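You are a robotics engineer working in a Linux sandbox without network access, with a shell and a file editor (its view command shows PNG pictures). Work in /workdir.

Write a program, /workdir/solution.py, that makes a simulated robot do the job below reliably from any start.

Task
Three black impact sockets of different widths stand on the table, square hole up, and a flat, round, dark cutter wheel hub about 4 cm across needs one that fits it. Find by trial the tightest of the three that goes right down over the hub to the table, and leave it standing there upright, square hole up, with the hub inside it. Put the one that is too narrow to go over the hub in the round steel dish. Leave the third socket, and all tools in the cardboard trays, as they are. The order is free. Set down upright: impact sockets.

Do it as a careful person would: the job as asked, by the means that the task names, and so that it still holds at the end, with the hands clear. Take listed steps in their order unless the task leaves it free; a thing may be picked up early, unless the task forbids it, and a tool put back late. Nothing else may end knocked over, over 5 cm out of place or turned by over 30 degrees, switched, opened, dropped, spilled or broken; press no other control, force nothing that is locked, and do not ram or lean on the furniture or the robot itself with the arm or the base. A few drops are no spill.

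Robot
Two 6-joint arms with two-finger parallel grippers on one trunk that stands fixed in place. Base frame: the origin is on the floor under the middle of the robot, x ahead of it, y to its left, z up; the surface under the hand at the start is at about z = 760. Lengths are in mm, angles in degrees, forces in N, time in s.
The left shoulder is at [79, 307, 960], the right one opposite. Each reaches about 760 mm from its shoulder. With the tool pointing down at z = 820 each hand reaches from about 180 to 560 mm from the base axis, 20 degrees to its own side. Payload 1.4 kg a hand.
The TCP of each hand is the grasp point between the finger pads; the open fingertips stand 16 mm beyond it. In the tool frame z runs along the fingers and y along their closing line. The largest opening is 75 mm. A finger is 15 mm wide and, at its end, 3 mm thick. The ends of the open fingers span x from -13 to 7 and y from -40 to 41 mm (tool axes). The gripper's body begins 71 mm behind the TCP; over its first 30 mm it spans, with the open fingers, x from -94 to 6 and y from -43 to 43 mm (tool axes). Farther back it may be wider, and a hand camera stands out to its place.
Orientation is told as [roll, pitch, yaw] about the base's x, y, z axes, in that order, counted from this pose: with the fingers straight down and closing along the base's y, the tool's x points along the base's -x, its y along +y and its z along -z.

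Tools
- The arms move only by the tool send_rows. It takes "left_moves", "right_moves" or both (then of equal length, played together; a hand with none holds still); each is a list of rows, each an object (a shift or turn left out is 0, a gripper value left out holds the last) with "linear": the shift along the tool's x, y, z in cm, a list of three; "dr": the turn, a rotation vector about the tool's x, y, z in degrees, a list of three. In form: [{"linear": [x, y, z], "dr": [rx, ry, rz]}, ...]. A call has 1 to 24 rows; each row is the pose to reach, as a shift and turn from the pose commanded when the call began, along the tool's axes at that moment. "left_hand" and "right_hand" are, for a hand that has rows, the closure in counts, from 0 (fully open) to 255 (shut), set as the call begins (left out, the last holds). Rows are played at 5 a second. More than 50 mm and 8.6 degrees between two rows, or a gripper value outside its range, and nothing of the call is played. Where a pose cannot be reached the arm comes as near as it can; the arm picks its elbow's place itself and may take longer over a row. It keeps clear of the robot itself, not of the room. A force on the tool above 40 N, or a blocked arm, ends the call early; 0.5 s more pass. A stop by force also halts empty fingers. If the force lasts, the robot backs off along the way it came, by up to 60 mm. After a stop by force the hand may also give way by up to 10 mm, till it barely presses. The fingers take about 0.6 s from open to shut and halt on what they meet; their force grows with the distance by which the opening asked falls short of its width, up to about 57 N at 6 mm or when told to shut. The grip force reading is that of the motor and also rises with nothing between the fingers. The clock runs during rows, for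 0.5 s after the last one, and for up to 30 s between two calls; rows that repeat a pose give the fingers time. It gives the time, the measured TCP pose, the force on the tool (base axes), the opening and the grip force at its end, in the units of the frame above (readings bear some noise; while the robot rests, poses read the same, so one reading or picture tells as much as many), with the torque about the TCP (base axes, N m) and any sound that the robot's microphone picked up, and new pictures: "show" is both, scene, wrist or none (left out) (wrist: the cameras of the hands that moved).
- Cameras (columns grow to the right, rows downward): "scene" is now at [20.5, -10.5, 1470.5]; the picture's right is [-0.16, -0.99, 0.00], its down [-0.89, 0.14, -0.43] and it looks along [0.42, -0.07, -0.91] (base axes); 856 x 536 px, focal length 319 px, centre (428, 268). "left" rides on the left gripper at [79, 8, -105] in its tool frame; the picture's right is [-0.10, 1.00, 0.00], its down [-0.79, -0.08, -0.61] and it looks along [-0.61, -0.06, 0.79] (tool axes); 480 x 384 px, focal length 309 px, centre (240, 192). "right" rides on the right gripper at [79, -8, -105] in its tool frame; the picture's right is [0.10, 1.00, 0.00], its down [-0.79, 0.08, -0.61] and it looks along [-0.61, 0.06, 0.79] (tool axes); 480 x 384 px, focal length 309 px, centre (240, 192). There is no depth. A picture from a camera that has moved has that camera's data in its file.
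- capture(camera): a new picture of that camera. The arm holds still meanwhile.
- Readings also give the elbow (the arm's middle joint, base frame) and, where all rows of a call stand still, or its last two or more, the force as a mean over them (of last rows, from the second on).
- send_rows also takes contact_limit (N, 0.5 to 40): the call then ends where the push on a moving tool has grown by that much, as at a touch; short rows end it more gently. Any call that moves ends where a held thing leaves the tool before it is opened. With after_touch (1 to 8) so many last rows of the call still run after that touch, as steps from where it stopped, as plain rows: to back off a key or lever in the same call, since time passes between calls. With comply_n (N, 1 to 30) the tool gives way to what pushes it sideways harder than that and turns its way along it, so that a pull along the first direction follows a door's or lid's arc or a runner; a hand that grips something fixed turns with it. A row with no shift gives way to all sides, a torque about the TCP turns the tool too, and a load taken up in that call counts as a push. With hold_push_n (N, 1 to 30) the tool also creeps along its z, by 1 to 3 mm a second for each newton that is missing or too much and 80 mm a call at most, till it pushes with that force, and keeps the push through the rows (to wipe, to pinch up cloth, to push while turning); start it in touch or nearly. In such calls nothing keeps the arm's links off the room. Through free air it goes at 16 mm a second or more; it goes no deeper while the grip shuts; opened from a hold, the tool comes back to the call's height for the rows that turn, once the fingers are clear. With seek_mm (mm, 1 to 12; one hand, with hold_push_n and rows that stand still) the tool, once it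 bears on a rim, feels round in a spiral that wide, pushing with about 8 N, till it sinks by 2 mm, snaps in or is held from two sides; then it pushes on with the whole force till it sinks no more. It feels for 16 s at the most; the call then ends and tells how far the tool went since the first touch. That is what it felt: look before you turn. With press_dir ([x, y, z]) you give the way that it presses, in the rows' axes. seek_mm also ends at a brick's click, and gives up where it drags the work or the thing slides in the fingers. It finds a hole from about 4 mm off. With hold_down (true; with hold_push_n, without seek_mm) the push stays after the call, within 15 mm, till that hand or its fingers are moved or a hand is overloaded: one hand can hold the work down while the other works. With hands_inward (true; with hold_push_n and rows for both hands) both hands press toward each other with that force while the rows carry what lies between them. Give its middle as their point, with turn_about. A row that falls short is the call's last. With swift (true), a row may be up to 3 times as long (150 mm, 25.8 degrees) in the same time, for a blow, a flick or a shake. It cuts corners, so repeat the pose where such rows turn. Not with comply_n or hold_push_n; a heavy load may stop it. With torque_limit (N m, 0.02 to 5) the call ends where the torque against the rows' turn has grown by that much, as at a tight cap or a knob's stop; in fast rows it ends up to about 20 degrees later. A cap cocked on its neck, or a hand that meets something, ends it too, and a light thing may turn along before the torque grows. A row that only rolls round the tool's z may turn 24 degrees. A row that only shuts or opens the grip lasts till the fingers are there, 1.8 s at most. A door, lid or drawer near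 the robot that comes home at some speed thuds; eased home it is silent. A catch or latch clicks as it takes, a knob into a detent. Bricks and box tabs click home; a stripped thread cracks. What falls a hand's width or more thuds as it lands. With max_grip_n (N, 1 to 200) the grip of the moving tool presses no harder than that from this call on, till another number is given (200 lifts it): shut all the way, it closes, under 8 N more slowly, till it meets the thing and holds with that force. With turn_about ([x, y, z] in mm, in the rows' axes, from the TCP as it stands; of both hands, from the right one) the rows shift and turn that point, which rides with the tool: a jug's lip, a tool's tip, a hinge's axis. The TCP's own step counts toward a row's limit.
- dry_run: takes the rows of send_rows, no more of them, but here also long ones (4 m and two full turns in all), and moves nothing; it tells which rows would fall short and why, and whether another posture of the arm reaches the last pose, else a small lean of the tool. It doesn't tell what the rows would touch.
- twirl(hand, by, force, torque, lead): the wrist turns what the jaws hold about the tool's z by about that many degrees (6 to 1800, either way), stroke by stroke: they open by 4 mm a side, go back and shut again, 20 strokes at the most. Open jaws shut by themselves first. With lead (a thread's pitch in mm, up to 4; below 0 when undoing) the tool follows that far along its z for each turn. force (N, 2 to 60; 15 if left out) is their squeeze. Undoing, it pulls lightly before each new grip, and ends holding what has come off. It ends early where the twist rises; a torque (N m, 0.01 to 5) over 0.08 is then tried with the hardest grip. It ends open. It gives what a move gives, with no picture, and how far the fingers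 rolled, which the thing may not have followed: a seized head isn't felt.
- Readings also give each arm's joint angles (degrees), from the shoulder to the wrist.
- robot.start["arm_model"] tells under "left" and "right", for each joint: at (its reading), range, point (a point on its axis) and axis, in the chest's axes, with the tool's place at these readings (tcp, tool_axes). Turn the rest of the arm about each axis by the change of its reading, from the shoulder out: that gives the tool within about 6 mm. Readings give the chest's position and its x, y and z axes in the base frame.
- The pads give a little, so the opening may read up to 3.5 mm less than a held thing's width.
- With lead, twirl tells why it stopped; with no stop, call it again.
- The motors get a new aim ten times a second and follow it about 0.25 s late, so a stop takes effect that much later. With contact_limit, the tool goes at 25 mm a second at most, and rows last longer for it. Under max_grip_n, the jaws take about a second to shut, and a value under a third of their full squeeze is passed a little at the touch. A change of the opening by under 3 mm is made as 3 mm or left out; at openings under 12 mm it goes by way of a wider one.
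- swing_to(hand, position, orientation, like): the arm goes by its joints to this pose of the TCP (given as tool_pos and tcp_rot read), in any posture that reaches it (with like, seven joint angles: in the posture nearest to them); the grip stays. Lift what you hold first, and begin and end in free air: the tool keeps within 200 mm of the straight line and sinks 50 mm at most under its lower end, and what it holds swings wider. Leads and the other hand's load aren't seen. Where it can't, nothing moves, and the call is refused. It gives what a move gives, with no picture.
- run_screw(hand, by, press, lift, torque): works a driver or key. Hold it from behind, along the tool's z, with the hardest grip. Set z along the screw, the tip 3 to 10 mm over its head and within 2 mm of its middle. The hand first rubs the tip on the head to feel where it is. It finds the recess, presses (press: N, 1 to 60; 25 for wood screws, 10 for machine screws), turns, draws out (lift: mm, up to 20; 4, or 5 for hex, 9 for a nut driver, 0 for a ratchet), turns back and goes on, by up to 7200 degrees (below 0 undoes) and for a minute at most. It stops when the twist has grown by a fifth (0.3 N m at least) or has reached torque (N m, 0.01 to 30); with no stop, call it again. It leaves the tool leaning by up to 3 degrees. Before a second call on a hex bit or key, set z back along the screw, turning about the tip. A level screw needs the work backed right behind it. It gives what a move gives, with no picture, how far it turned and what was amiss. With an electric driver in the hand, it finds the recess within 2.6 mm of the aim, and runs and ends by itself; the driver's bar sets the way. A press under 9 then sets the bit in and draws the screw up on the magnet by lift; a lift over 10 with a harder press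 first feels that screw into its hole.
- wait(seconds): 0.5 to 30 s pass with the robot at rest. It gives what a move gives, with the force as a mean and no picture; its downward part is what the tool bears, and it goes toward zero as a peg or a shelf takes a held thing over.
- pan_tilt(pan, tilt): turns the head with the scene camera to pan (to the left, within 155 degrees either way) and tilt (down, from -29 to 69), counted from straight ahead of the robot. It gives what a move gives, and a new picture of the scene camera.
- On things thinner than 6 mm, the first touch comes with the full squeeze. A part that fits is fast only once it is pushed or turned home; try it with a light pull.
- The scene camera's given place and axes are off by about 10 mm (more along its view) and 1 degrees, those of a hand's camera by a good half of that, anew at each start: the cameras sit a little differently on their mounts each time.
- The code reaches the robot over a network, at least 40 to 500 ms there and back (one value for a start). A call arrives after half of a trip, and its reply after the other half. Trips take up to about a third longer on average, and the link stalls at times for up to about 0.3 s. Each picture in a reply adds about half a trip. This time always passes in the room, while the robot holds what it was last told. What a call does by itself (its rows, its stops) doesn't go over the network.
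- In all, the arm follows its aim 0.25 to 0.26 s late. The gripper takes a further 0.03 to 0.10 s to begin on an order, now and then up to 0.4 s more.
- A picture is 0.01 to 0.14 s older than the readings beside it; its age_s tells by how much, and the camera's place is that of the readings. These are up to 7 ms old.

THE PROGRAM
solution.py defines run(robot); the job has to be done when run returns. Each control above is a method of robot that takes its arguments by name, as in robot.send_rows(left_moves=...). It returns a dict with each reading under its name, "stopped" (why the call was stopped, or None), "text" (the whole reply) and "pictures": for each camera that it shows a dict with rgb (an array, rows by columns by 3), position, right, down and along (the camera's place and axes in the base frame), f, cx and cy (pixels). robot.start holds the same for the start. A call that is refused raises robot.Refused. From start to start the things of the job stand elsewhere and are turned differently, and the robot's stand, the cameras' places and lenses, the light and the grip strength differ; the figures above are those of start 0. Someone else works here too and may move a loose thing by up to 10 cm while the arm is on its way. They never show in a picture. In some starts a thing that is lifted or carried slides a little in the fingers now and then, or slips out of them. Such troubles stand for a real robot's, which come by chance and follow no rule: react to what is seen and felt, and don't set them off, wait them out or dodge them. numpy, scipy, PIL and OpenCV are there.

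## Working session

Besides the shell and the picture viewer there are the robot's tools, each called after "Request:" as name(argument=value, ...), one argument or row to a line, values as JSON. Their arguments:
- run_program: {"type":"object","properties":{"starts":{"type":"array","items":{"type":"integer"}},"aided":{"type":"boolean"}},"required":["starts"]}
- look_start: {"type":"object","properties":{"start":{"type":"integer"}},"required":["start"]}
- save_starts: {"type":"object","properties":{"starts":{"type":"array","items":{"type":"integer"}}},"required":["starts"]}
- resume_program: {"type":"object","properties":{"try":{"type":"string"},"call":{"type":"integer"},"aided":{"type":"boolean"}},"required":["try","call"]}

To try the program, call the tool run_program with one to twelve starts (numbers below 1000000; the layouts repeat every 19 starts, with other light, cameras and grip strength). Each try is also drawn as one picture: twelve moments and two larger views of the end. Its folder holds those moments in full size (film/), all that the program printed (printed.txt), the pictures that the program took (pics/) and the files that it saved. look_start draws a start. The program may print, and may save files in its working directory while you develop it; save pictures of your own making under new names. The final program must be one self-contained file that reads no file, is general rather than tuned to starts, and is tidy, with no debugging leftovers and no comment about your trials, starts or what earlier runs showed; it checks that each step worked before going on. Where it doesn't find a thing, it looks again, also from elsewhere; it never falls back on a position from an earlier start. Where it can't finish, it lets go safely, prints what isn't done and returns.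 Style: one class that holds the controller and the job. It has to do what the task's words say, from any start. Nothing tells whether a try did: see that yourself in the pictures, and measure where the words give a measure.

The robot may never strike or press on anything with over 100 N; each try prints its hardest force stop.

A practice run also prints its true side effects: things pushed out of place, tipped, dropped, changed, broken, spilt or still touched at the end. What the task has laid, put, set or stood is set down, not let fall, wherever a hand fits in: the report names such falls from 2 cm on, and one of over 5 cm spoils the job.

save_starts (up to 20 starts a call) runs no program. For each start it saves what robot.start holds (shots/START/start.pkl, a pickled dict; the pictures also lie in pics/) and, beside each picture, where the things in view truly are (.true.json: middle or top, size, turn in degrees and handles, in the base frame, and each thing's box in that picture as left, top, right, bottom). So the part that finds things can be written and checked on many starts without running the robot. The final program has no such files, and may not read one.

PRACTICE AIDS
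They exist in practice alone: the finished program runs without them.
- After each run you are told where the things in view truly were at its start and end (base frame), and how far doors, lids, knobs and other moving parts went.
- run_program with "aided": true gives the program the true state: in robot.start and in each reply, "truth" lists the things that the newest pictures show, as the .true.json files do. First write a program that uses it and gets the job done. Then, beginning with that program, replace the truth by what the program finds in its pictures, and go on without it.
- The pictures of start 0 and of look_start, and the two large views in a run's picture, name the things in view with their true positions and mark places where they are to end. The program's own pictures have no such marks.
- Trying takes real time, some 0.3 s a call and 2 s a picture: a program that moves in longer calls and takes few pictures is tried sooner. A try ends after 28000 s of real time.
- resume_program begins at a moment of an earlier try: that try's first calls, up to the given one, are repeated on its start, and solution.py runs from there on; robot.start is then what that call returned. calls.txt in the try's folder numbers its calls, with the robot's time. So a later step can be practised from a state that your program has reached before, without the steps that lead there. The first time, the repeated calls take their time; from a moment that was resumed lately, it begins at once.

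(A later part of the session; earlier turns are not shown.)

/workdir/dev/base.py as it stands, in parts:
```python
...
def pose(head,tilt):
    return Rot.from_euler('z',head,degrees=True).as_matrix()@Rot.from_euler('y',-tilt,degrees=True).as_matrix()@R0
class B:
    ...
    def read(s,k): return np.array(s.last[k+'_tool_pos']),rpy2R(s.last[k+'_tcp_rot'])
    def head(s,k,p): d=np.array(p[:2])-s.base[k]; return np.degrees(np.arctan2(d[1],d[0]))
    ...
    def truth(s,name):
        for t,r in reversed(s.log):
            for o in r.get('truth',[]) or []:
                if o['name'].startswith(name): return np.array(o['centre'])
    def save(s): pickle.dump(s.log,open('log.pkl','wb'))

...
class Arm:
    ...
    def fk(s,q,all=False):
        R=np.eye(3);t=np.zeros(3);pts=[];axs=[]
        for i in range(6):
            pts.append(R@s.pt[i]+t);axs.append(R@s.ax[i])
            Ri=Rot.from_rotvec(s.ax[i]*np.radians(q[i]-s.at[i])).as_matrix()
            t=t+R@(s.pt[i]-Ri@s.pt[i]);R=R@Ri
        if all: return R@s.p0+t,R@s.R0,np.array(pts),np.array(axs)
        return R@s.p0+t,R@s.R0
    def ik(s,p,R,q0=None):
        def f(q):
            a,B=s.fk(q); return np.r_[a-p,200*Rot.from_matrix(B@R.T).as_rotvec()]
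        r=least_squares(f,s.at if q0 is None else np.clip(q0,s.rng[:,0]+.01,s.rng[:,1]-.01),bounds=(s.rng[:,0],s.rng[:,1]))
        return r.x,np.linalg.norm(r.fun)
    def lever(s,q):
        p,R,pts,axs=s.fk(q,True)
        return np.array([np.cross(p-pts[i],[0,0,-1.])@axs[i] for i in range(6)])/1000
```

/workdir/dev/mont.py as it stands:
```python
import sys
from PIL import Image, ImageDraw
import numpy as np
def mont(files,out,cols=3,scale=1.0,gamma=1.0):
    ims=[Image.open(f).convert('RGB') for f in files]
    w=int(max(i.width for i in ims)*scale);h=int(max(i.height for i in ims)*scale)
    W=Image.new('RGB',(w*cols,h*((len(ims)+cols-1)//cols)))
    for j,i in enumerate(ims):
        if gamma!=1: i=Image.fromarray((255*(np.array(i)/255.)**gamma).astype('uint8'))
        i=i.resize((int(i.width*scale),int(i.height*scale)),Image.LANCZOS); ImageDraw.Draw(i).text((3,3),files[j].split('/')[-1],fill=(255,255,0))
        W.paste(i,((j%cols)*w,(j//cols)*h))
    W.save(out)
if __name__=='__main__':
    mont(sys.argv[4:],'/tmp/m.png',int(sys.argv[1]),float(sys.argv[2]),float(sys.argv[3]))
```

View /tmp/m.png

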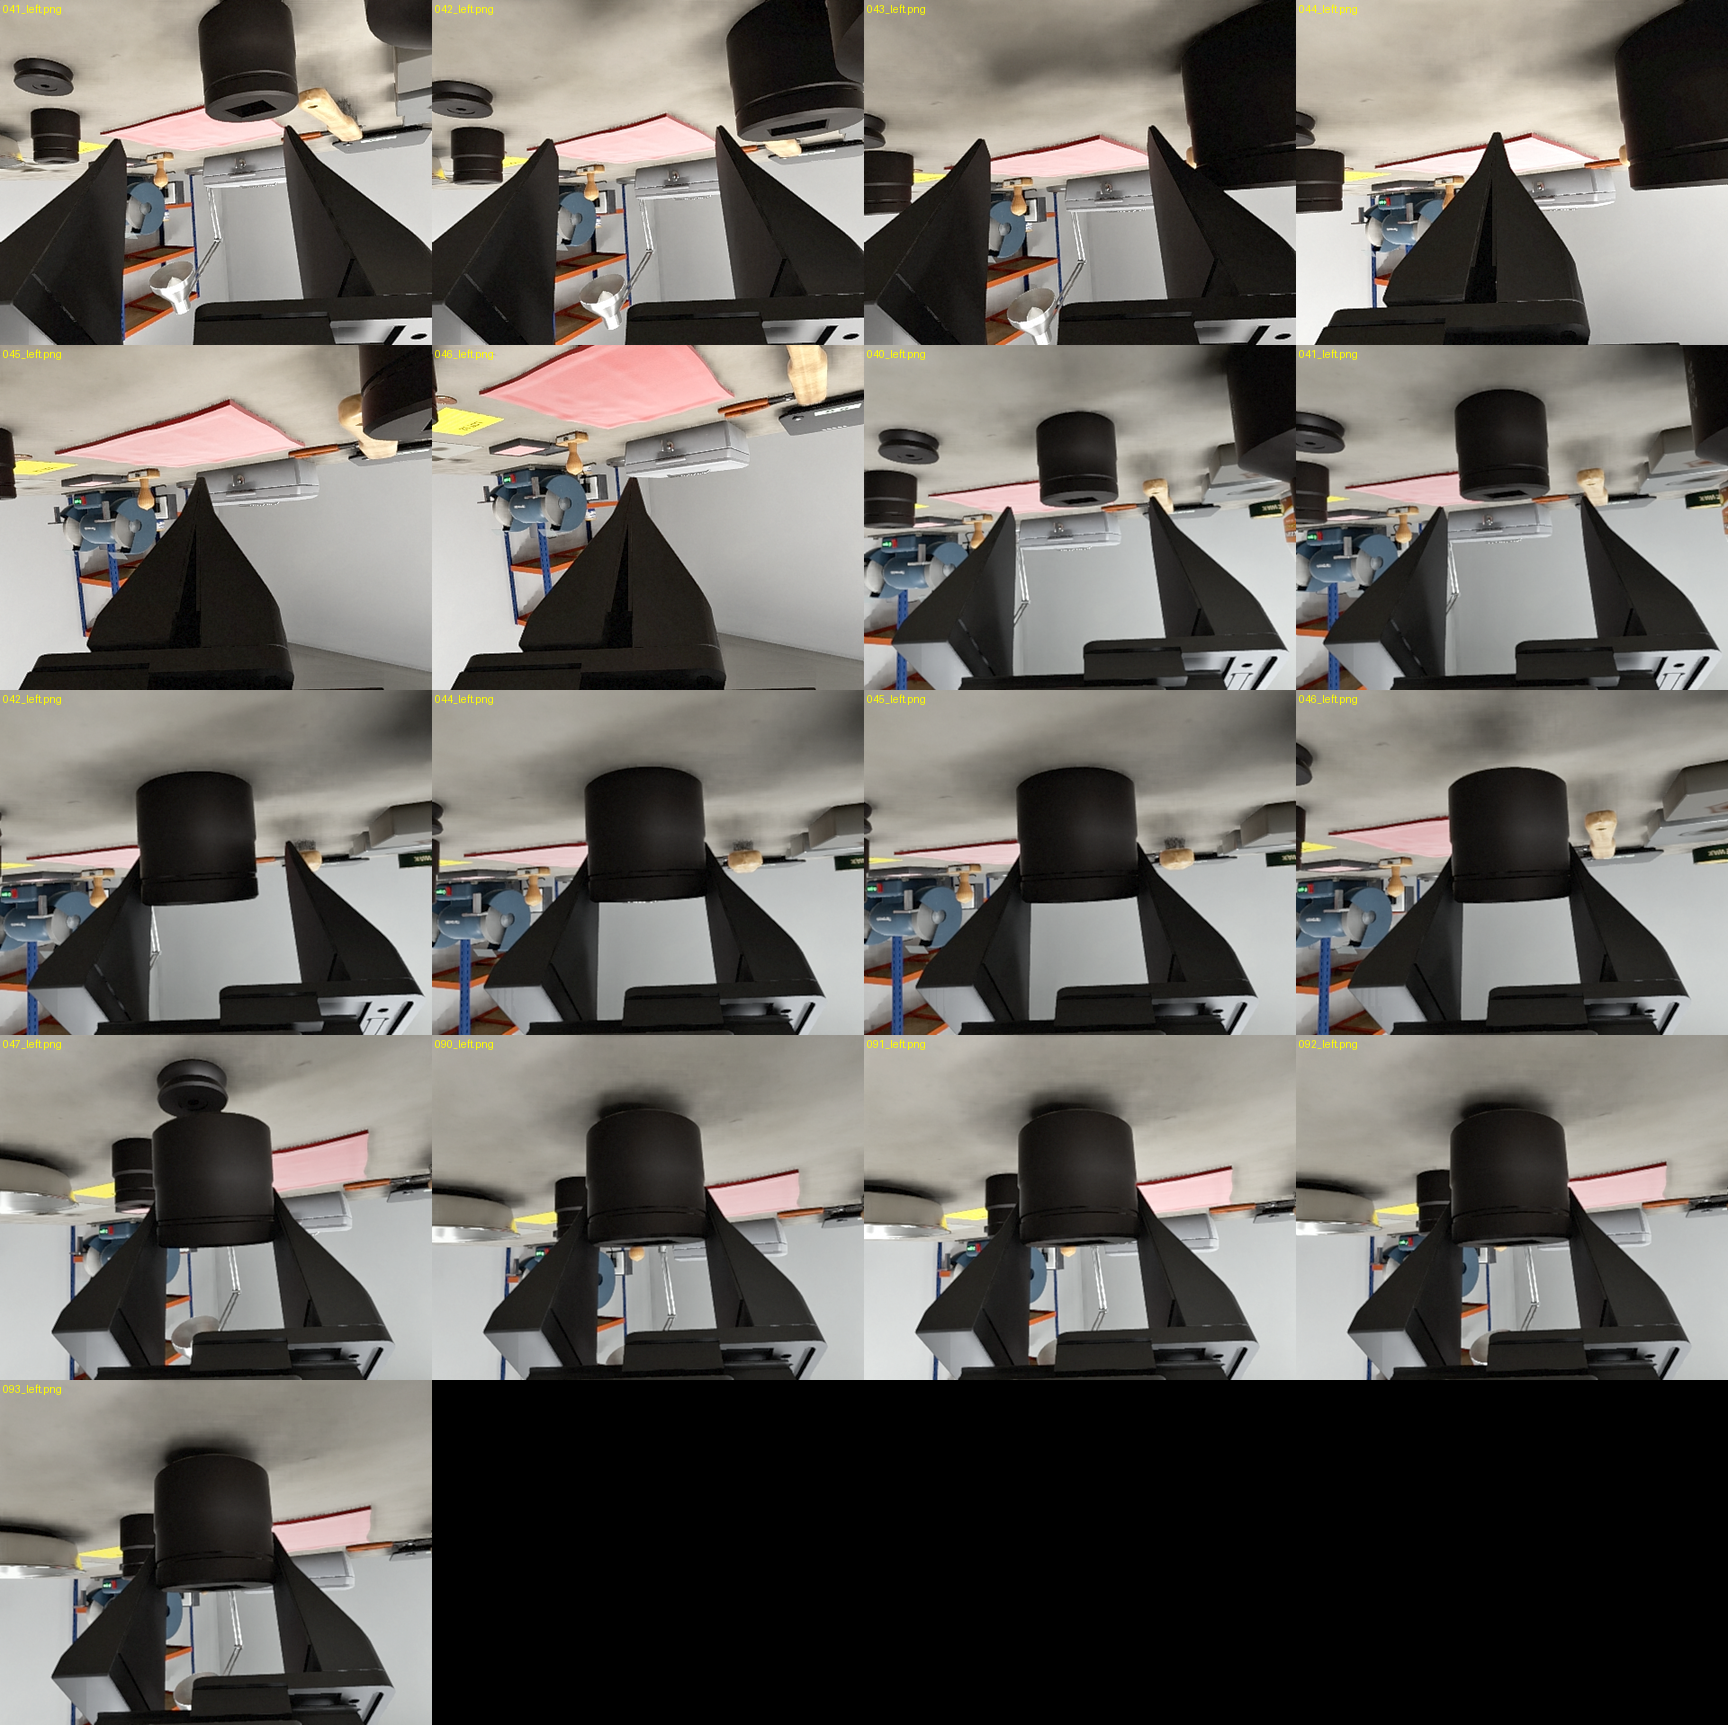

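```bash
cd /workdir/dev; grep stopped ../runs/003_start2/printed.txt | cut -c200-; cat > id2.py <<'EOF'
import pickle,numpy as np,sys
from base import *
import matplotlib; matplotlib.use('Agg'); import matplotlib.pyplot as plt
np.set_printoptions(precision=2,suppress=True,linewidth=200)
fig,ax=plt.subplots(4,6,figsize=(20,12))
for j,s in enumerate((0,2)):
    rec=pickle.load(open(f'../runs/003_start{s}/rec.pkl','rb'))
    L=pickle.load(open(f'../runs/003_start{s}/log.pkl','rb')); A=Arm(L[0][1],'left')
    for m,tag in enumerate(('free','load')):
        d=[x for x in rec if x[0]==tag]
        if s==2 and m==1: d=d[:18]
        qc=np.array([x[1] for x in d]);q=np.array([x[2] for x in d])
        for i in range(6): ax[2*j+m,i].plot(qc[:,i],q[:,i]-qc[:,i],'.-'); ax[2*j+m,i].grid()
        print(s,tag,A.lever(q[0]),(q-qc).mean(0))
    for t,r in L:
        if t in('a','b','c'): print(t,[o['centre'] for o in r['truth'] if 'large' in o['name']])
plt.tight_layout();plt.savefig('/tmp/p.png',dpi=80)
EOF
python3 id2.py
```

```text
 1 (left hand): the arm was blocked; the commanded pose is now the measured oneTraceback (most recent call last):
  File "/workdir/dev/id2.py", line 3, in <module>
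    import matplotlib; matplotlib.use('Agg'); import matplotlib.pyplot as plt
    ^^^^^^^^^^^^^^^^^
ModuleNotFoundError: No module named 'matplotlib'
```

```bash
cd /workdir/dev; cat > id2.py <<'EOF'
import pickle,numpy as np,sys
from base import *
np.set_printoptions(precision=2,suppress=True,linewidth=200)
for j,s in enumerate((0,2)):
    rec=pickle.load(open(f'../runs/003_start{s}/rec.pkl','rb'))
    L=pickle.load(open(f'../runs/003_start{s}/log.pkl','rb')); A=Arm(L[0][1],'left')
    for m,tag in enumerate(('free','load')):
        if s==0 and m==1: continue
        d=[x for x in rec if x[0]==tag]
        if s==2 and m==1: d=d[:19]
        qc=np.array([x[1] for x in d]);q=np.array([x[2] for x in d])
        print(s,tag,A.lever(q[0]),(q-qc).mean(0))
        for a,b in zip(qc,q): print('  ',a-qc[0],b-qc[0],b-a)
    for t,r in L:
        if t in('a','b','c'): print(t,[o['centre'] for o in r['truth'] if 'large' in o['name']])
EOF
python3 id2.py
```

```text
0 free [ 0.    0.43  0.38  0.15  0.   -0.  ] [-0.05 -0.03  0.23 -0.02 -0.04 -0.03]
   [0. 0. 0. 0. 0. 0.] [-0.39 -0.36  0.63  0.03 -0.59  0.1 ] [-0.39 -0.36  0.63  0.03 -0.59  0.1 ]
   [0.15 0.15 0.15 0.38 0.38 0.38] [-0.22 -0.2   0.52  0.08 -0.11  0.08] [-0.37 -0.35  0.37 -0.29 -0.48 -0.29]
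   [0.3  0.3  0.3  0.75 0.75 0.75] [ 0.09 -0.2   0.54  0.26  0.45  0.23] [-0.21 -0.5   0.24 -0.49 -0.3  -0.52]
   [0.45 0.45 0.45 1.13 1.12 1.12] [0.25 0.11 0.4  0.7  0.85 0.61] [-0.2  -0.34 -0.05 -0.42 -0.27 -0.51]
   [0.6 0.6 0.6 1.5 1.5 1.5] [0.34 0.16 0.45 0.91 1.13 0.88] [-0.26 -0.44 -0.15 -0.59 -0.37 -0.62]
   [0.75 0.75 0.75 1.88 1.88 1.88] [0.59 0.2  0.63 1.48 1.41 1.28] [-0.16 -0.55 -0.12 -0.39 -0.46 -0.59]
   [0.9  0.9  0.9  2.25 2.25 2.25] [0.72 0.27 0.76 1.8  1.89 1.88] [-0.18 -0.63 -0.14 -0.45 -0.36 -0.37]
   [1.05 1.05 1.05 2.63 2.62 2.62] [0.77 0.46 0.8  2.17 2.09 2.22] [-0.28 -0.59 -0.25 -0.45 -0.54 -0.4 ]
   [1.2 1.2 1.2 3.  3.  3. ] [0.97 0.58 0.9  2.47 2.38 2.67] [-0.23 -0.62 -0.3  -0.53 -0.62 -0.33]
   [1.05 1.05 1.05 2.63 2.62 2.62] [0.91 0.53 1.04 2.38 2.27 2.55] [-0.14 -0.52 -0.01 -0.25 -0.36 -0.07]
   [0.9  0.9  0.9  2.25 2.25 2.25] [0.93 0.57 0.97 2.42 2.35 2.64] [ 0.03 -0.33  0.07  0.17  0.1   0.39]
   [0.75 0.75 0.75 1.88 1.88 1.88] [0.79 0.56 1.02 2.16 2.15 2.31] [ 0.04 -0.19  0.27  0.29  0.28  0.44]
   [0.6 0.6 0.6 1.5 1.5 1.5] [0.62 0.59 0.86 1.77 1.53 1.74] [ 0.02 -0.01  0.26  0.27  0.03  0.24]
   [0.45 0.45 0.45 1.13 1.12 1.12] [0.67 0.6  0.55 1.67 1.53 1.42] [0.22 0.15 0.1  0.54 0.4  0.29]
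   [0.3  0.3  0.3  0.75 0.75 0.75] [0.54 0.52 0.55 0.83 1.11 1.17] [0.24 0.22 0.25 0.08 0.36 0.42]
   [0.15 0.15 0.15 0.38 0.38 0.38] [0.31 0.48 0.56 0.86 0.75 1.01] [0.16 0.33 0.41 0.49 0.37 0.63]
   [0. 0. 0. 0. 0. 0.] [0.02 0.44 0.23 0.53 0.14 0.32] [0.02 0.44 0.23 0.53 0.14 0.32]
   [-0.15 -0.15 -0.15 -0.38 -0.38 -0.38] [ 0.04  0.28  0.16 -0.14  0.13  0.12] [0.19 0.43 0.31 0.23 0.51 0.5 ]
   [-0.3  -0.3  -0.3  -0.75 -0.75 -0.75] [-0.27  0.23  0.12 -0.35 -0.62 -0.56] [0.03 0.53 0.42 0.4  0.13 0.19]
   [-0.45 -0.45 -0.45 -1.12 -1.12 -1.12] [-0.43 -0.03  0.09 -0.86 -0.94 -0.91] [0.02 0.42 0.54 0.26 0.18 0.21]
   [-0.6 -0.6 -0.6 -1.5 -1.5 -1.5] [-0.51 -0.15  0.05 -1.09 -1.12 -1.22] [0.09 0.45 0.65 0.41 0.38 0.28]
   [-0.75 -0.75 -0.75 -1.88 -1.88 -1.88] [-0.64 -0.33 -0.07 -1.38 -1.43 -1.55] [0.11 0.42 0.68 0.49 0.44 0.32]
   [-0.9  -0.9  -0.9  -2.25 -2.25 -2.25] [-0.85 -0.4  -0.38 -1.89 -1.95 -1.84] [0.05 0.5  0.52 0.36 0.3  0.41]
   [-1.05 -1.05 -1.05 -2.62 -2.62 -2.62] [-0.84 -0.63 -0.38 -2.36 -1.98 -2.06] [0.21 0.42 0.67 0.27 0.65 0.56]
   [-1.2 -1.2 -1.2 -3.  -3.  -3. ] [-1.06 -0.6  -0.55 -2.71 -2.59 -2.66] [0.14 0.6  0.65 0.29 0.41 0.34]
   [-1.05 -1.05 -1.05 -2.62 -2.62 -2.62] [-1.02 -0.63 -0.49 -2.84 -2.49 -2.58] [ 0.03  0.42  0.56 -0.22  0.13  0.05]
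   [-0.9  -0.9  -0.9  -2.25 -2.25 -2.25] [-0.81 -0.61 -0.6  -2.16 -2.22 -2.41] [ 0.09  0.29  0.3   0.09  0.03 -0.16]
   [-0.75 -0.75 -0.75 -1.88 -1.88 -1.88] [-0.77 -0.6  -0.58 -2.09 -2.11 -2.33] [-0.02  0.15  0.17 -0.21 -0.23 -0.46]
   [-0.6 -0.6 -0.6 -1.5 -1.5 -1.5] [-0.78 -0.6  -0.55 -1.73 -1.96 -2.17] [-0.18  0.    0.05 -0.23 -0.46 -0.67]
   [-0.45 -0.45 -0.45 -1.12 -1.12 -1.12] [-0.65 -0.59 -0.27 -1.73 -1.33 -1.34] [-0.2  -0.14  0.18 -0.6  -0.21 -0.22]
   [-0.3  -0.3  -0.3  -0.75 -0.75 -0.75] [-0.41 -0.55 -0.26 -0.89 -0.92 -1.21] [-0.11 -0.25  0.04 -0.14 -0.17 -0.46]
   [-0.15 -0.15 -0.15 -0.38 -0.38 -0.38] [-0.41 -0.53 -0.23 -0.54 -0.94 -0.89] [-0.26 -0.38 -0.08 -0.16 -0.56 -0.52]
   [0. 0. 0. 0. 0. 0.] [-0.11 -0.5  -0.03 -0.37 -0.1  -0.44] [-0.11 -0.5  -0.03 -0.37 -0.1  -0.44]
a [[490.0, 70.0, 788.0]]
b [[506.0, 115.0, 788.0]]
c [[519.0, 152.0, 788.0]]
2 free [ 0.    0.59  0.4   0.15 -0.    0.  ] [ 0.06  0.31 -0.24  0.25  0.11  0.03]
   [0. 0. 0. 0. 0. 0.] [ 0.22 -0.11 -1.28  1.58  0.41  0.19] [ 0.22 -0.11 -1.28  1.58  0.41  0.19]
   [0.15 0.15 0.15 0.38 0.38 0.38] [ 0.24 -0.11 -1.19  1.5   0.49  0.27] [ 0.09 -0.26 -1.34  1.12  0.12 -0.11]
   [0.3  0.3  0.3  0.75 0.75 0.75] [ 0.4   0.16 -1.29  1.54  0.59  0.44] [ 0.1  -0.14 -1.59  0.79 -0.16 -0.31]
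   [0.45 0.45 0.45 1.12 1.12 1.12] [ 0.3   0.27 -0.84  1.58  0.63  0.59] [-0.15 -0.18 -1.29  0.45 -0.49 -0.54]
   [0.6 0.6 0.6 1.5 1.5 1.5] [ 0.44  0.3  -0.47  1.69  1.1   1.24] [-0.16 -0.3  -1.07  0.19 -0.4  -0.26]
   [0.75 0.75 0.75 1.88 1.88 1.88] [0.62 0.26 0.36 1.7  1.73 1.59] [-0.13 -0.49 -0.39 -0.17 -0.15 -0.28]
   [0.9  0.9  0.9  2.25 2.25 2.25] [0.63 0.3  0.89 2.04 1.7  1.91] [-0.27 -0.6  -0.01 -0.21 -0.55 -0.34]
   [1.05 1.05 1.05 2.62 2.62 2.62] [0.94 0.38 0.83 2.85 2.53 2.52] [-0.11 -0.67 -0.22  0.23 -0.09 -0.11]
   [1.2 1.2 1.2 3.  3.  3. ] [1.   0.49 0.96 2.71 2.64 2.85] [-0.2  -0.71 -0.24 -0.29 -0.36 -0.15]
   [1.05 1.05 1.05 2.62 2.62 2.62] [0.99 0.43 1.11 2.61 2.57 2.77] [-0.06 -0.62  0.06 -0.01 -0.06  0.15]
   [0.9  0.9  0.9  2.25 2.25 2.25] [0.9  0.68 0.77 2.6  2.48 2.56] [ 0.   -0.22 -0.13  0.35  0.23  0.31]
   [0.75 0.75 0.75 1.88 1.88 1.88] [0.78 0.77 0.49 2.5  2.37 2.32] [ 0.03  0.02 -0.26  0.62  0.49  0.45]
   [0.6 0.6 0.6 1.5 1.5 1.5] [0.73 0.71 0.56 1.96 1.98 1.69] [ 0.13  0.11 -0.04  0.46  0.48  0.19]
   [0.45 0.45 0.45 1.12 1.12 1.12] [0.67 0.69 0.58 1.64 1.51 1.5 ] [0.22 0.24 0.13 0.52 0.38 0.38]
   [0.3  0.3  0.3  0.75 0.75 0.75] [0.65 0.7  0.48 1.34 1.32 1.2 ] [0.35 0.4  0.18 0.59 0.57 0.45]
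   [0.15 0.15 0.15 0.38 0.38 0.38] [0.4  0.69 0.11 0.8  0.67 0.73] [ 0.25  0.54 -0.04  0.42  0.29  0.35]
   [0. 0. 0. 0. 0. 0.] [ 0.38  0.71 -0.08  0.77  0.56  0.44] [ 0.38  0.71 -0.08  0.77  0.56  0.44]
   [-0.15 -0.15 -0.15 -0.38 -0.38 -0.38] [ 0.04  0.62  0.08  0.1  -0.04 -0.13] [0.19 0.77 0.23 0.47 0.33 0.24]
   [-0.3  -0.3  -0.3  -0.75 -0.75 -0.75] [-0.03  0.66 -0.38 -0.08 -0.19 -0.45] [ 0.27  0.96 -0.08  0.67  0.56  0.3 ]
   [-0.45 -0.45 -0.45 -1.12 -1.12 -1.12] [-0.28  0.49 -0.4  -0.89 -0.87 -0.68] [0.17 0.94 0.05 0.24 0.25 0.45]
   [-0.6 -0.6 -0.6 -1.5 -1.5 -1.5] [-0.34  0.46 -0.4  -1.16 -0.99 -1.03] [0.26 1.06 0.2  0.34 0.51 0.47]
   [-0.75 -0.75 -0.75 -1.88 -1.88 -1.88] [-0.44  0.35 -0.33 -1.72 -1.19 -1.6 ] [0.31 1.1  0.42 0.16 0.69 0.27]
   [-0.9  -0.9  -0.9  -2.25 -2.25 -2.25] [-0.67  0.07 -0.72 -2.43 -1.8  -2.01] [ 0.23  0.97  0.18 -0.18  0.45  0.24]
   [-1.05 -1.05 -1.05 -2.62 -2.62 -2.62] [-0.72  0.12 -1.15 -2.15 -2.06 -2.3 ] [ 0.33  1.17 -0.1   0.48  0.57  0.33]
   [-1.2 -1.2 -1.2 -3.  -3.  -3. ] [-0.97 -0.07 -0.95 -2.53 -2.7  -2.61] [0.23 1.13 0.25 0.47 0.3  0.39]
   [-1.05 -1.05 -1.05 -2.62 -2.62 -2.62] [-0.98  0.02 -1.02 -2.55 -2.71 -2.62] [ 0.07  1.07  0.03  0.07 -0.09  0.  ]
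   [-0.9  -0.9  -0.9  -2.25 -2.25 -2.25] [-0.82  0.09 -1.18 -2.47 -2.32 -2.4 ] [ 0.08  0.99 -0.28 -0.22 -0.07 -0.15]
   [-0.75 -0.75 -0.75 -1.88 -1.88 -1.88] [-0.71  0.02 -1.05 -2.15 -1.99 -2.16] [ 0.04  0.77 -0.3  -0.28 -0.12 -0.29]
   [-0.6 -0.6 -0.6 -1.5 -1.5 -1.5] [-0.76 -0.01 -0.99 -1.68 -1.86 -2.09] [-0.16  0.59 -0.39 -0.18 -0.36 -0.59]
   [-0.45 -0.45 -0.45 -1.12 -1.12 -1.12] [-0.62  0.01 -0.57 -1.63 -1.03 -1.44] [-0.17  0.46 -0.12 -0.51  0.09 -0.32]
   [-0.3  -0.3  -0.3  -0.75 -0.75 -0.75] [-0.61  0.08 -0.19 -0.98 -1.05 -1.08] [-0.31  0.38  0.11 -0.23 -0.3  -0.33]
   [-0.15 -0.15 -0.15 -0.38 -0.38 -0.38] [-0.39  0.06 -0.43 -0.33 -0.52 -0.81] [-0.24  0.21 -0.28  0.04 -0.15 -0.44]
   [0. 0. 0. 0. 0. 0.] [-0.17  0.01 -0.36 -0.35 -0.23 -0.47] [-0.17  0.01 -0.36 -0.35 -0.23 -0.47]
2 load [ 0.    0.62  0.39  0.15 -0.   -0.  ] [-0.05  3.82  2.28  5.89  0.21  0.1 ]
   [0. 0. 0. 0. 0. 0.] [-0.15  4.24  2.54  5.73  0.24  0.21] [-0.15  4.24  2.54  5.73  0.24  0.21]
   [0.15 0.15 0.15 0.38 0.38 0.38] [-0.07  4.21  2.63  5.86  0.49  0.26] [-0.22  4.06  2.48  5.49  0.11 -0.11]
   [0.3  0.3  0.3  0.75 0.75 0.75] [0.02 4.21 2.69 6.01 0.7  0.46] [-0.28  3.91  2.39  5.26 -0.05 -0.29]
   [0.45 0.45 0.45 1.12 1.12 1.12] [0.22 4.2  2.66 6.36 1.26 0.81] [-0.23  3.75  2.21  5.23  0.14 -0.32]
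   [0.6 0.6 0.6 1.5 1.5 1.5] [0.31 4.23 2.77 6.93 1.29 0.95] [-0.29  3.63  2.17  5.43 -0.21 -0.55]
   [0.75 0.75 0.75 1.88 1.88 1.88] [0.56 4.28 2.67 7.29 1.93 1.69] [-0.19  3.53  1.92  5.41  0.06 -0.19]
   [0.9  0.9  0.9  2.25 2.25 2.25] [0.72 4.28 3.05 7.12 2.18 1.95] [-0.18  3.38  2.15  4.87 -0.07 -0.3 ]
   [1.05 1.05 1.05 2.62 2.62 2.62] [0.8  4.37 3.   7.69 2.54 2.45] [-0.25  3.32  1.95  5.07 -0.08 -0.18]
   [1.2 1.2 1.2 3.  3.  3. ] [0.92 4.27 3.21 8.2  2.75 2.92] [-0.28  3.07  2.01  5.2  -0.25 -0.08]
   [1.05 1.05 1.05 2.62 2.62 2.62] [0.9  4.3  3.15 8.12 2.7  2.76] [-0.15  3.25  2.1   5.5   0.08  0.13]
   [0.9  0.9  0.9  2.25 2.25 2.25] [0.88 4.26 3.18 8.04 2.76 2.6 ] [-0.02  3.36  2.28  5.79  0.51  0.35]
   [0.75 0.75 0.75 1.88 1.88 1.88] [0.74 4.3  2.82 7.63 2.07 2.25] [-0.01  3.55  2.07  5.75  0.2   0.38]
   [0.6 0.6 0.6 1.5 1.5 1.5] [0.7  4.28 2.87 7.39 2.07 1.94] [0.1  3.68 2.27 5.89 0.57 0.44]
   [0.45 0.45 0.45 1.12 1.12 1.12] [0.58 4.23 2.92 7.08 1.51 1.57] [0.13 3.78 2.47 5.96 0.38 0.44]
   [0.3  0.3  0.3  0.75 0.75 0.75] [0.5  4.12 2.83 6.27 1.09 0.93] [0.2  3.82 2.53 5.52 0.34 0.18]
   [0.15 0.15 0.15 0.38 0.38 0.38] [0.35 4.16 2.81 6.24 0.81 0.76] [0.2  4.01 2.66 5.87 0.43 0.38]
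   [0. 0. 0. 0. 0. 0.] [0.19 4.16 2.14 6.21 0.48 0.44] [0.19 4.16 2.14 6.21 0.48 0.44]
   [-0.15 -0.15 -0.15 -0.38 -0.38 -0.38] [0.13 4.14 1.98 6.08 0.25 0.13] [0.28 4.29 2.13 6.46 0.62 0.5 ]
   [-0.3  -0.3  -0.3  -0.75 -0.75 -0.75] [-0.    5.58  2.54 10.59 -0.25 -0.41] [ 0.3   5.88  2.84 11.34  0.5   0.34]
a [[690.0, 170.0, 788.0]]
b [[690.0, 170.0, 788.0]]
c [[690.0, 170.0, 788.0]]
```

```bash
cd /workdir/dev; cat >> base.py <<'EOF'
KP=np.array([80,80,80,12,12,12.])
class J:
    """joint-space driver with feed-forward"""
    def __init__(s,b,k):
        s.b=b;s.k=k;s.A=Arm(b.r.start,k);s.W=0;s.q=s.A.at.copy();s.des=b.read(k);s.rec=[]
    def meas(s):
        P,R=s.b.read(s.k); return s.A.ik(P,R,np.array(s.b.last[s.k+'_joint angles'])[s.A.idx])[0]
    def sag(s,q,W): return np.degrees(s.A.lever(q)*W/KP)
    def play(s,qs,tag,hand=None,**kw):
        cp,cR=s.b.cmd[s.k]; rows=[]
        for q in qs:
            p,R=s.A.fk(q)
            rows.append({'linear':list(map(float,cR.T@(p-cp)/10)),'dr':list(map(float,np.degrees(Rot.from_matrix(cR.T@R).as_rotvec())))})
        a={s.k+'_moves':rows,**kw}
        if hand is not None: a[s.k+'_hand']=hand
        r=s.b.r.send_rows(**a); s.b.cmd[s.k]=(p,R); s.b.last=r; s.b.log.append((tag,r))
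        qm=s.meas(); P,RR=s.b.read(s.k)
        print(tag,r['t'],'lag %.1f %.1f'%(np.linalg.norm(P-p),np.degrees(Rot.from_matrix(RR@R.T).magnitude())),'err',(P-s.des[0]).round(1),'dq',(qm-qs[-1]).round(2),'F',r[s.k+'_contact_force'],'w',r[s.k+'_gripper_width'],r['stopped'] or '')
        s.rec.append((tag,np.array(qs),qm,r['stopped'],s.W,s.des))
        if r['stopped']:
            s.b.cmd[s.k]=s.A.fk(qm-s.sag(qm,s.W)); s.des=(P,RR)
        return r
    def go(s,p,R=None,W=None,step=25,turn=4,hold=0,n=None,tag='',**kw):
        p0,R0_=s.des; R=R0_ if R is None else R; W=s.W if W is None else W; p=np.array(p,float)
        w=Rot.from_matrix(R@R0_.T).as_rotvec()
        if n is None: n=int(max(1,np.ceil(np.linalg.norm(p-p0)/step),np.ceil(np.degrees(np.linalg.norm(w))/turn),np.ceil(abs(W-s.W)/1.5)))
        n=min(n,24-hold); qs=[]
        for f in np.arange(1,n+1)/n:
            s.q,e=s.A.ik(p0+(p-p0)*f,Rot.from_rotvec(w*f).as_matrix()@R0_,s.q)
            qs.append(s.q-s.sag(s.q,s.W+(W-s.W)*f))
        s.W=W; s.des=(p,R)
        return s.play(qs+qs[-1:]*hold,tag,**kw)
EOF
cat > e3.py <<'EOF'
def run(robot):
    b=B(robot); np.set_printoptions(suppress=True,linewidth=200)
    k='left'; j=J(b,k)
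    try:
        c=b.truth('large'); hub=b.truth('cutter'); T=53
        for it in range(3):
            h=b.head(k,c); R=pose(h,T); z=R[:,2]
            g=np.array([c[0],c[1],800.])
            if it==0: j.go(g-z*40+[0,0,110],R,tag='a')
            j.go(g-z*70,R,tag='b',hold=8,show='wrist'); c=b.truth('large')
        j.go(g,R,step=10,tag='d')
        j.go(g,R,hand=255,hold=5,tag='grip',show='wrist')
        j.go(g+[0,0,10],R,W=8.4,tag='load')
        j.go(g+[0,0,150],R,step=15,tag='up')
        u=np.r_[np.cos(np.radians(h)),np.sin(np.radians(h)),0]; v=np.cross([0,0,1],u); base=np.r_[b.base[k],0]
        for rad in (680,640,600,560):
            p=base+u*rad+[0,0,930]
            j.go(p,R,step=10,tag=f'r{rad}')
            j.go(p,R,hold=6,tag='hold')
            for name,d in (('up',[0,0,1.]),('dn',[0,0,-1.]),('out',u),('in',-u),('l',v),('r',-v)):
                for i in range(6):
                    p=p+np.array(d)*2; r=j.go(p,R,tag=name)
                    if r['stopped']: j.go(p,R,step=10,tag='back')
    finally:
        b.save(); pickle.dump(j.rec,open('rec.pkl','wb'))
EOF
cat base.py e3.py > ../solution.py
```

```text
(no output)
```

Request:
run_program(
  starts=[8],
  aided=true,
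)

```text
start 8: the program ran to its end; ended at 214 s after 178 calls; force stops 0; side effects: none; picture: runs/004_start8/film.png
truly, at the start (base frame, mm): large impact socket middle [690.0, 70.0, 788.0], turned -90.0 degrees; cutter wheel hub middle [650.0, -50.0, 767.0], turned -90.0 degrees; loose impact socket middle [710.0, -150.0, 788.0], turned -90.0 degrees; dish top [660.0, -300.0, 774.0], turned -90.0 degrees; giant impact socket middle [650.0, 220.0, 802.0], turned -90.0 degrees; steel parts dish middle [660.0, -300.0, 781.0], turned -90.0 degrees
truly, at the end (base frame, mm): large impact socket middle [651.0, 109.0, 788.0], turned -83.0 degrees; cutter wheel hub middle [650.0, -50.0, 767.0], turned -90.0 degrees; loose impact socket middle [710.0, -150.0, 788.0], turned -90.0 degrees; dish top [660.0, -300.0, 774.0], turned -90.0 degrees; giant impact socket middle [650.0, 220.0, 802.0], turned -90.0 degrees; steel bench block middle [820.0, 250.0, 771.0], turned -90.0 degrees; wire brush middle [900.0, 120.0, 780.0], turned 0.0 degrees; machinist riser block middle [930.0, 250.0, 771.0], turned -90.0 degrees; steel parts dish middle [660.0, -300.0, 781.0], turned -90.0 degrees; microfibre cloth middle [912.0, -82.0, 763.0], its own corners [[798.0, 36.0, 763.0], [793.0, -189.0, 763.0], [1019.0, -195.0, 763.0], [1024.0, 29.0, 764.0]], 100% lying open; coin middle [780.0, -240.0, 761.0], turned -90.0 degrees
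truly, parts that move: pliers handle turns from 0 (shut) to 32 (open) degrees: 1.2 at the start, 1.2 to 1.2 on the way, 1.2 at the end
[-0.05  4.07 -1.31 11.68 -0.17 -0.06] F [-3.6, 1.9, -1.5] w 0.0 
out 197.2 lag 67.8 13.8 err [ 1.  -0.1  9.3] dq [-0.08  3.67 -1.29 11.39 -0.19 -0.08] F [-4.8, 2.9, -0.4] w 0.0 
out 198.0 lag 65.1 13.4 err [ 1.9 -0.6 12.1] dq [-0.06  3.55 -1.48 11.3  -0.18 -0.06] F [-5.7, 2.8, -1.3] w 0.0 
out 198.8 lag 66.2 13.3 err [ 2.1 -0.7 11. ] dq [-0.05  3.62 -1.23 10.91 -0.17 -0.06] F [-5.7, 3.2, -1.6] w 0.0 
out 199.6 lag 66.3 13.3 err [ 1.9 -0.3 11.3] dq [-0.09  3.56 -1.19 10.94 -0.2  -0.08] F [-9.8, 4.2, -1.9] w 0.0 
in 200.3 lag 64.7 13.2 err [ 3.9 -1.3 11.9] dq [-0.06  3.94 -1.89 11.14 -0.18 -0.06] F [0.3, 0.3, 0.2] w 0.0 
in 201.1 lag 65.2 13.4 err [ 4.9 -2.  10.7] dq [-0.02  4.36 -2.44 11.45 -0.15 -0.04] F [2.4, -1.4, 0.8] w 0.0 
in 201.9 lag 70.7 14.2 err [ 3.5 -1.6  5.1] dq [-0.01  4.76 -2.3  11.7  -0.14 -0.03] F [5.0, -0.8, 0.9] w 0.0 
in 202.7 lag 72.8 14.5 err [ 3.7 -1.3  2.6] dq [-0.05  5.11 -2.55 11.98 -0.17 -0.06] F [6.4, -1.4, 0.5] w 0.0 
in 203.5 lag 74.1 14.7 err [ 2.2 -1.4  1.5] dq [-0.    4.95 -2.17 11.96 -0.21 -0.09] F [9.2, -2.1, 0.6] w 0.0 
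in 204.2 lag 73.4 14.7 err [ 2.9 -1.5  1.7] dq [ 0.    5.05 -2.4  12.07 -0.13 -0.03] F [7.0, -2.1, 0.5] w 0.0 
l 205.0 lag 73.5 14.8 err [ 2.8 -2.2  1.6] dq [ 0.12  5.15 -2.6  12.27  0.06  0.1 ] F [4.8, -1.9, -0.5] w 0.0 
l 205.8 lag 73.2 14.7 err [ 2.1 -2.3  2.1] dq [ 0.19  4.93 -2.3  12.09  0.2   0.2 ] F [4.6, -2.7, 0.0] w 0.0 
l 206.6 lag 73.3 14.7 err [ 1.9 -3.1  2. ] dq [ 0.31  4.95 -2.32 12.08  0.39  0.34] F [4.4, -1.4, -0.2] w 0.0 
l 207.4 lag 73.1 14.7 err [ 2.1 -2.4  2.2] dq [ 0.27  4.93 -2.33 12.11  0.53  0.43] F [2.9, -1.6, -1.2] w 0.0 
l 208.2 lag 73.2 14.7 err [ 1.9 -3.   2.1] dq [ 0.32  4.95 -2.33 12.09  0.49  0.45] F [4.6, -1.9, 0.6] w 0.0 
l 208.9 lag 73.2 14.7 err [ 2.  -2.7  2.1] dq [ 0.31  4.95 -2.32 12.09  0.58  0.5 ] F [5.1, -3.0, 0.0] w 0.0 
r 209.7 lag 72.9 14.7 err [ 2.5 -1.2  2.4] dq [ 0.11  4.92 -2.36 12.15  0.4   0.38] F [5.2, -2.5, 0.4] w 0.0 
r 210.5 lag 73.1 14.7 err [ 2.5 -0.9  2.2] dq [ 0.04  4.91 -2.29 12.1   0.26  0.28] F [1.4, -0.1, 0.0] w 0.0 
r 211.3 lag 72.9 14.7 err [2.8 0.4 2.5] dq [-0.15  4.86 -2.28 12.14  0.02  0.11] F [4.1, -1.5, -1.1] w 0.0 
r 212.1 lag 72.9 14.7 err [ 3.  -0.   2.4] dq [-0.12  4.93 -2.37 12.16 -0.03  0.01] F [5.1, -1.0, 0.4] w 0.0 
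r 212.8 lag 72.6 14.6 err [ 2.9 -0.1  2.8] dq [-0.15  4.84 -2.25 12.04 -0.23 -0.13] F [5.7, -0.9, 0.3] w 0.0 
r 213.6 lag 72.9 14.6 err [3.2 0.6 2.4] dq [-0.26  4.86 -2.2  11.96 -0.33 -0.19] F [5.4, -1.4, 0.2] w 0.0
```

```bash
cd /workdir/runs/004_start8; head -40 printed.txt | cut -c1-220; grep -c stopped printed.txt; ls pics; python3 ../../dev/mont.py 3 1 0.7 pics/00[1-9]_left.png
```

```text
a 3.7 lag 3.9 0.5 err [-2.5  0.2  3. ] dq [ 0.17 -0.72  0.54  0.28  0.52  0.32] F [-6.8, 1.7, -2.1] w 74.9 
b 6.7 lag 3.5 0.5 err [ 0.2 -0.8  3.4] dq [ 0.17 -0.28 -0.25  0.43  0.5   0.38] F [3.0, -0.8, 0.6] w 74.9 
b 9.1 lag 3.3 0.5 err [ 0.2 -0.7  3.2] dq [ 0.16 -0.27 -0.22  0.39  0.49  0.37] F [-0.2, 0.6, 1.1] w 74.9 
b 11.5 lag 3.1 0.5 err [ 0.2 -0.6  3.1] dq [ 0.18 -0.26 -0.2   0.37  0.61  0.38] F [1.0, 0.1, 0.4] w 74.9 
d 13.8 lag 7.8 0.9 err [ 1.1 -0.8  7.7] dq [ 0.13 -0.93  0.6  -0.47  0.47  0.34] F [-9.7, 2.4, 0.7] w 74.9 
grip 15.8 lag 8.4 0.7 err [ 0.1 -3.6  7.6] dq [ 0.22 -0.78  0.17  0.   -0.2   0.22] F [-8.5, 2.2, 2.0] w 57.3 
load 17.6 lag 88.7 12.5 err [ 0.8 -1.9  3.4] dq [ 0.11  3.67  2.47  6.35 -0.07  0.1 ] F [11.7, -4.5, -9.1] w 57.3 
up 20.2 lag 66.0 10.7 err [ 0.  -0.4 21.9] dq [-0.01  0.75  5.14  4.82 -0.16  0.03] F [-11.8, 3.8, -10.3] w 57.3 
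r680 22.0 lag 136.7 22.3 err [-27.1   8.4 -41.8] dq [ 0.08  0.91 12.71  8.67 -0.18  0.02] F [2.5, -1.3, -7.1] w 57.3 stopped in row 3 (left hand): the arm was blocked; the commanded pose is now the measured one
hold 24.9 lag 165.6 24.3 err [-27.1   8.9 -72.3] dq [ 0.07  5.04 10.38  8.88 -0.01  0.09] F [-1.2, 0.5, -6.8] w 56.6 stopped in row 9 (left hand): the arm was blocked; the commanded pose is now the measured one
up 26.3 lag 116.3 16.2 err [ -4.9   2.2 -27.7] dq [-0.04  7.99 -1.36  9.56 -0.01  0.07] F [1.7, -1.3, -9.5] w 56.6 
up 27.1 lag 118.4 16.4 err [ -5.7   1.5 -29.9] dq [ 0.06  8.63 -2.3  10.05  0.09  0.08] F [-0.4, -0.1, -10.5] w 56.6 
up 28.4 lag 179.1 26.1 err [-31.3  10.6 -85.7] dq [0.08 6.29 9.99 9.8  0.09 0.1 ] F [-1.4, 0.8, -5.4] w 56.6 stopped in row 1 (left hand): the arm was blocked; the commanded pose is now the measured one
back 31.6 lag 164.2 23.7 err [-24.8   8.5 -72.1] dq [ 0.06  5.05 10.58  8.05  0.08  0.08] F [0.9, -0.2, -6.8] w 56.6 stopped in row 10 (left hand): the arm was blocked; the commanded pose is now the measured one
up 33.0 lag 114.9 15.4 err [ -2.    2.1 -27.3] dq [-0.1   4.75  5.67  4.95  0.04  0.03] F [3.3, -2.4, -7.9] w 56.6 
up 34.3 lag 172.2 24.5 err [-26.3   9.4 -80.4] dq [ 0.05  5.5  11.12  7.85  0.18  0.08] F [-0.5, 0.2, -6.1] w 56.6 stopped in row 1 (left hand): the arm was blocked; the commanded pose is now the measured one
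back 37.1 lag 109.0 15.0 err [ -3.4   0.6 -21.3] dq [0.05 2.72 8.61 3.63 0.01 0.  ] F [10.2, -4.1, -9.6] w 56.6 
up 38.4 lag 172.2 25.1 err [-28.7  10.4 -79.8] dq [ 0.    5.3  11.05  8.71 -0.03 -0.04] F [0.6, -0.9, -5.2] w 56.6 stopped in row 1 (left hand): the arm was blocked; the commanded pose is now the measured one
back 40.8 lag 113.6 15.2 err [ -2.8   1.4 -26.2] dq [-0.03  2.96  9.13  3.07 -0.04 -0.11] F [8.6, -2.5, -8.2] w 56.6 
dn 41.6 lag 114.4 15.4 err [ -4.    1.8 -26.6] dq [-0.01  1.8  11.43  2.13  0.06 -0.04] F [13.8, -5.9, -8.8] w 56.6 
dn 42.4 lag 113.8 15.3 err [ -3.8   2.  -25.9] dq [-0.04  1.44 12.07  1.76  0.04 -0.05] F [10.2, -3.5, -7.0] w 56.6 
dn 43.2 lag 114.1 15.3 err [ -3.8   2.2 -26. ] dq [-0.06  1.16 12.68  1.44  0.02 -0.06] F [10.8, -4.3, -7.8] w 56.6 
dn 44.5 lag 171.3 24.8 err [-29.8  10.9 -77.7] dq [-0.01  2.84 15.74  6.2  -0.03 -0.04] F [0.9, 0.1, -6.4] w 56.6 stopped in row 1 (left hand): the arm was blocked; the commanded pose is now the measured one
back 47.3 lag 103.8 14.2 err [ -1.1   2.1 -15.9] dq [-0.11  1.48 10.43  2.28  0.08 -0.1 ] F [10.6, -4.4, -8.6] w 56.6 
dn 48.0 lag 115.9 15.4 err [ -3.5   2.  -27.6] dq [-0.05  1.38 12.56  1.45  0.03 -0.06] F [9.6, -3.1, -8.4] w 56.6 
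dn 49.0 lag 113.5 15.0 err [ -3.4   0.5 -25.1] dq [ 0.07  0.7  13.6   0.69  0.04 -0.05] F [16.0, -5.4, -7.7] w 56.6 
out 49.8 lag 103.9 14.2 err [ -2.5   1.9 -15.3] dq [-0.07  0.49 12.26  1.46  0.01 -0.07] F [-7.2, 2.4, -8.4] w 56.6 
out 51.1 lag 154.0 23.1 err [-26.7   9.9 -60.3] dq [-0.02  2.86 12.51  7.76 -0.04 -0.05] F [1.2, -0.3, -6.6] w 56.6 stopped in row 1 (left hand): the arm was blocked; the commanded pose is now the measured one
back 53.7 lag 184.3 26.2 err [-33.   12.2 -90. ] dq [-0.03  5.33 12.75  8.16 -0.11 -0.13] F [1.3, -0.5, -5.9] w 56.2 stopped in row 7 (left hand): the arm was blocked; the commanded pose is now the measured one
out 55.4 lag 109.5 14.6 err [ -3.3   1.9 -20.9] dq [-0.04  1.85 10.59  2.12  0.03 -0.05] F [9.7, -3.4, -8.3] w 56.2 
out 56.7 lag 179.4 25.8 err [-32.9  12.5 -85. ] dq [-0.03  5.39 11.6   8.79  0.05 -0.06] F [0.7, -0.3, -7.4] w 56.2 stopped in row 1 (left hand): the arm was blocked; the commanded pose is now the measured one
back 59.4 lag 95.9 13.4 err [-2.1  1.5 -7.2] dq [-0.02  6.34 -0.97  8.    0.15 -0.04] F [0.5, -0.9, -10.6] w 56.2 
out 60.6 lag 162.8 23.8 err [-28.3  10.9 -69.2] dq [-0.05  5.12  9.49  9.18  0.01  0.  ] F [0.1, 0.4, -6.7] w 56.2 stopped in row 1 (left hand): the arm was blocked; the commanded pose is now the measured one
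back 63.6 lag 177.0 25.5 err [-31.7  12.9 -82.8] dq [-0.14  6.83  8.26 10.4  -0.08  0.01] F [-1.1, -0.7, -5.1] w 56.2 stopped in row 8 (left hand): the arm was blocked; the commanded pose is now the measured one
out 65.6 lag 190.4 26.8 err [-36.4  13.5 -95.5] dq [-0.01  6.38 11.34  9.09  0.03  0.03] F [0.3, -0.2, -7.5] w 56.2 stopped in row 4 (left hand): the arm was blocked; the commanded pose is now the measured one
back 69.0 lag 182.7 26.0 err [-34.3  13.  -88.1] dq [-0.02  6.02 10.77  9.21  0.09  0.1 ] F [-1.0, 0.5, -7.3] w 56.2 stopped in row 11 (left hand): the arm was blocked; the commanded pose is now the measured one
in 70.9 lag 177.7 25.1 err [-31.1  11.6 -83.9] dq [-0.01  5.66 11.07  8.35  0.1   0.11] F [-1.2, 0.6, -6.9] w 56.2 stopped in row 4 (left hand): the arm was blocked; the commanded pose is now the measured one
back 73.6 lag 107.9 15.4 err [ -7.6   3.2 -18.2] dq [ 0.01  7.15 -1.43  9.67  0.23  0.1 ] F [0.4, 0.4, -10.2] w 56.2 
in 75.0 lag 172.7 25.7 err [-32.7  13.3 -77.9] dq [-0.08  6.01  8.76 10.9   0.15  0.05] F [-0.3, 0.8, -5.2] w 56.2 stopped in row 1 (left hand): the arm was blocked; the commanded pose is now the measured one
back 77.5 lag 135.2 18.1 err [-10.2   4.7 -45.6] dq [-0.1   9.37 -1.27  9.97 -0.06  0.04] F [-2.3, -0.1, -13.0] w 56.2 
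30
000_left.json
000_left.png
000_right.json
000_right.png
000_scene.json
000_scene.png
002_left.json
002_left.png
004_left.json
004_left.png
005_left.json
005_left.png
008_left.json
008_left.png
```

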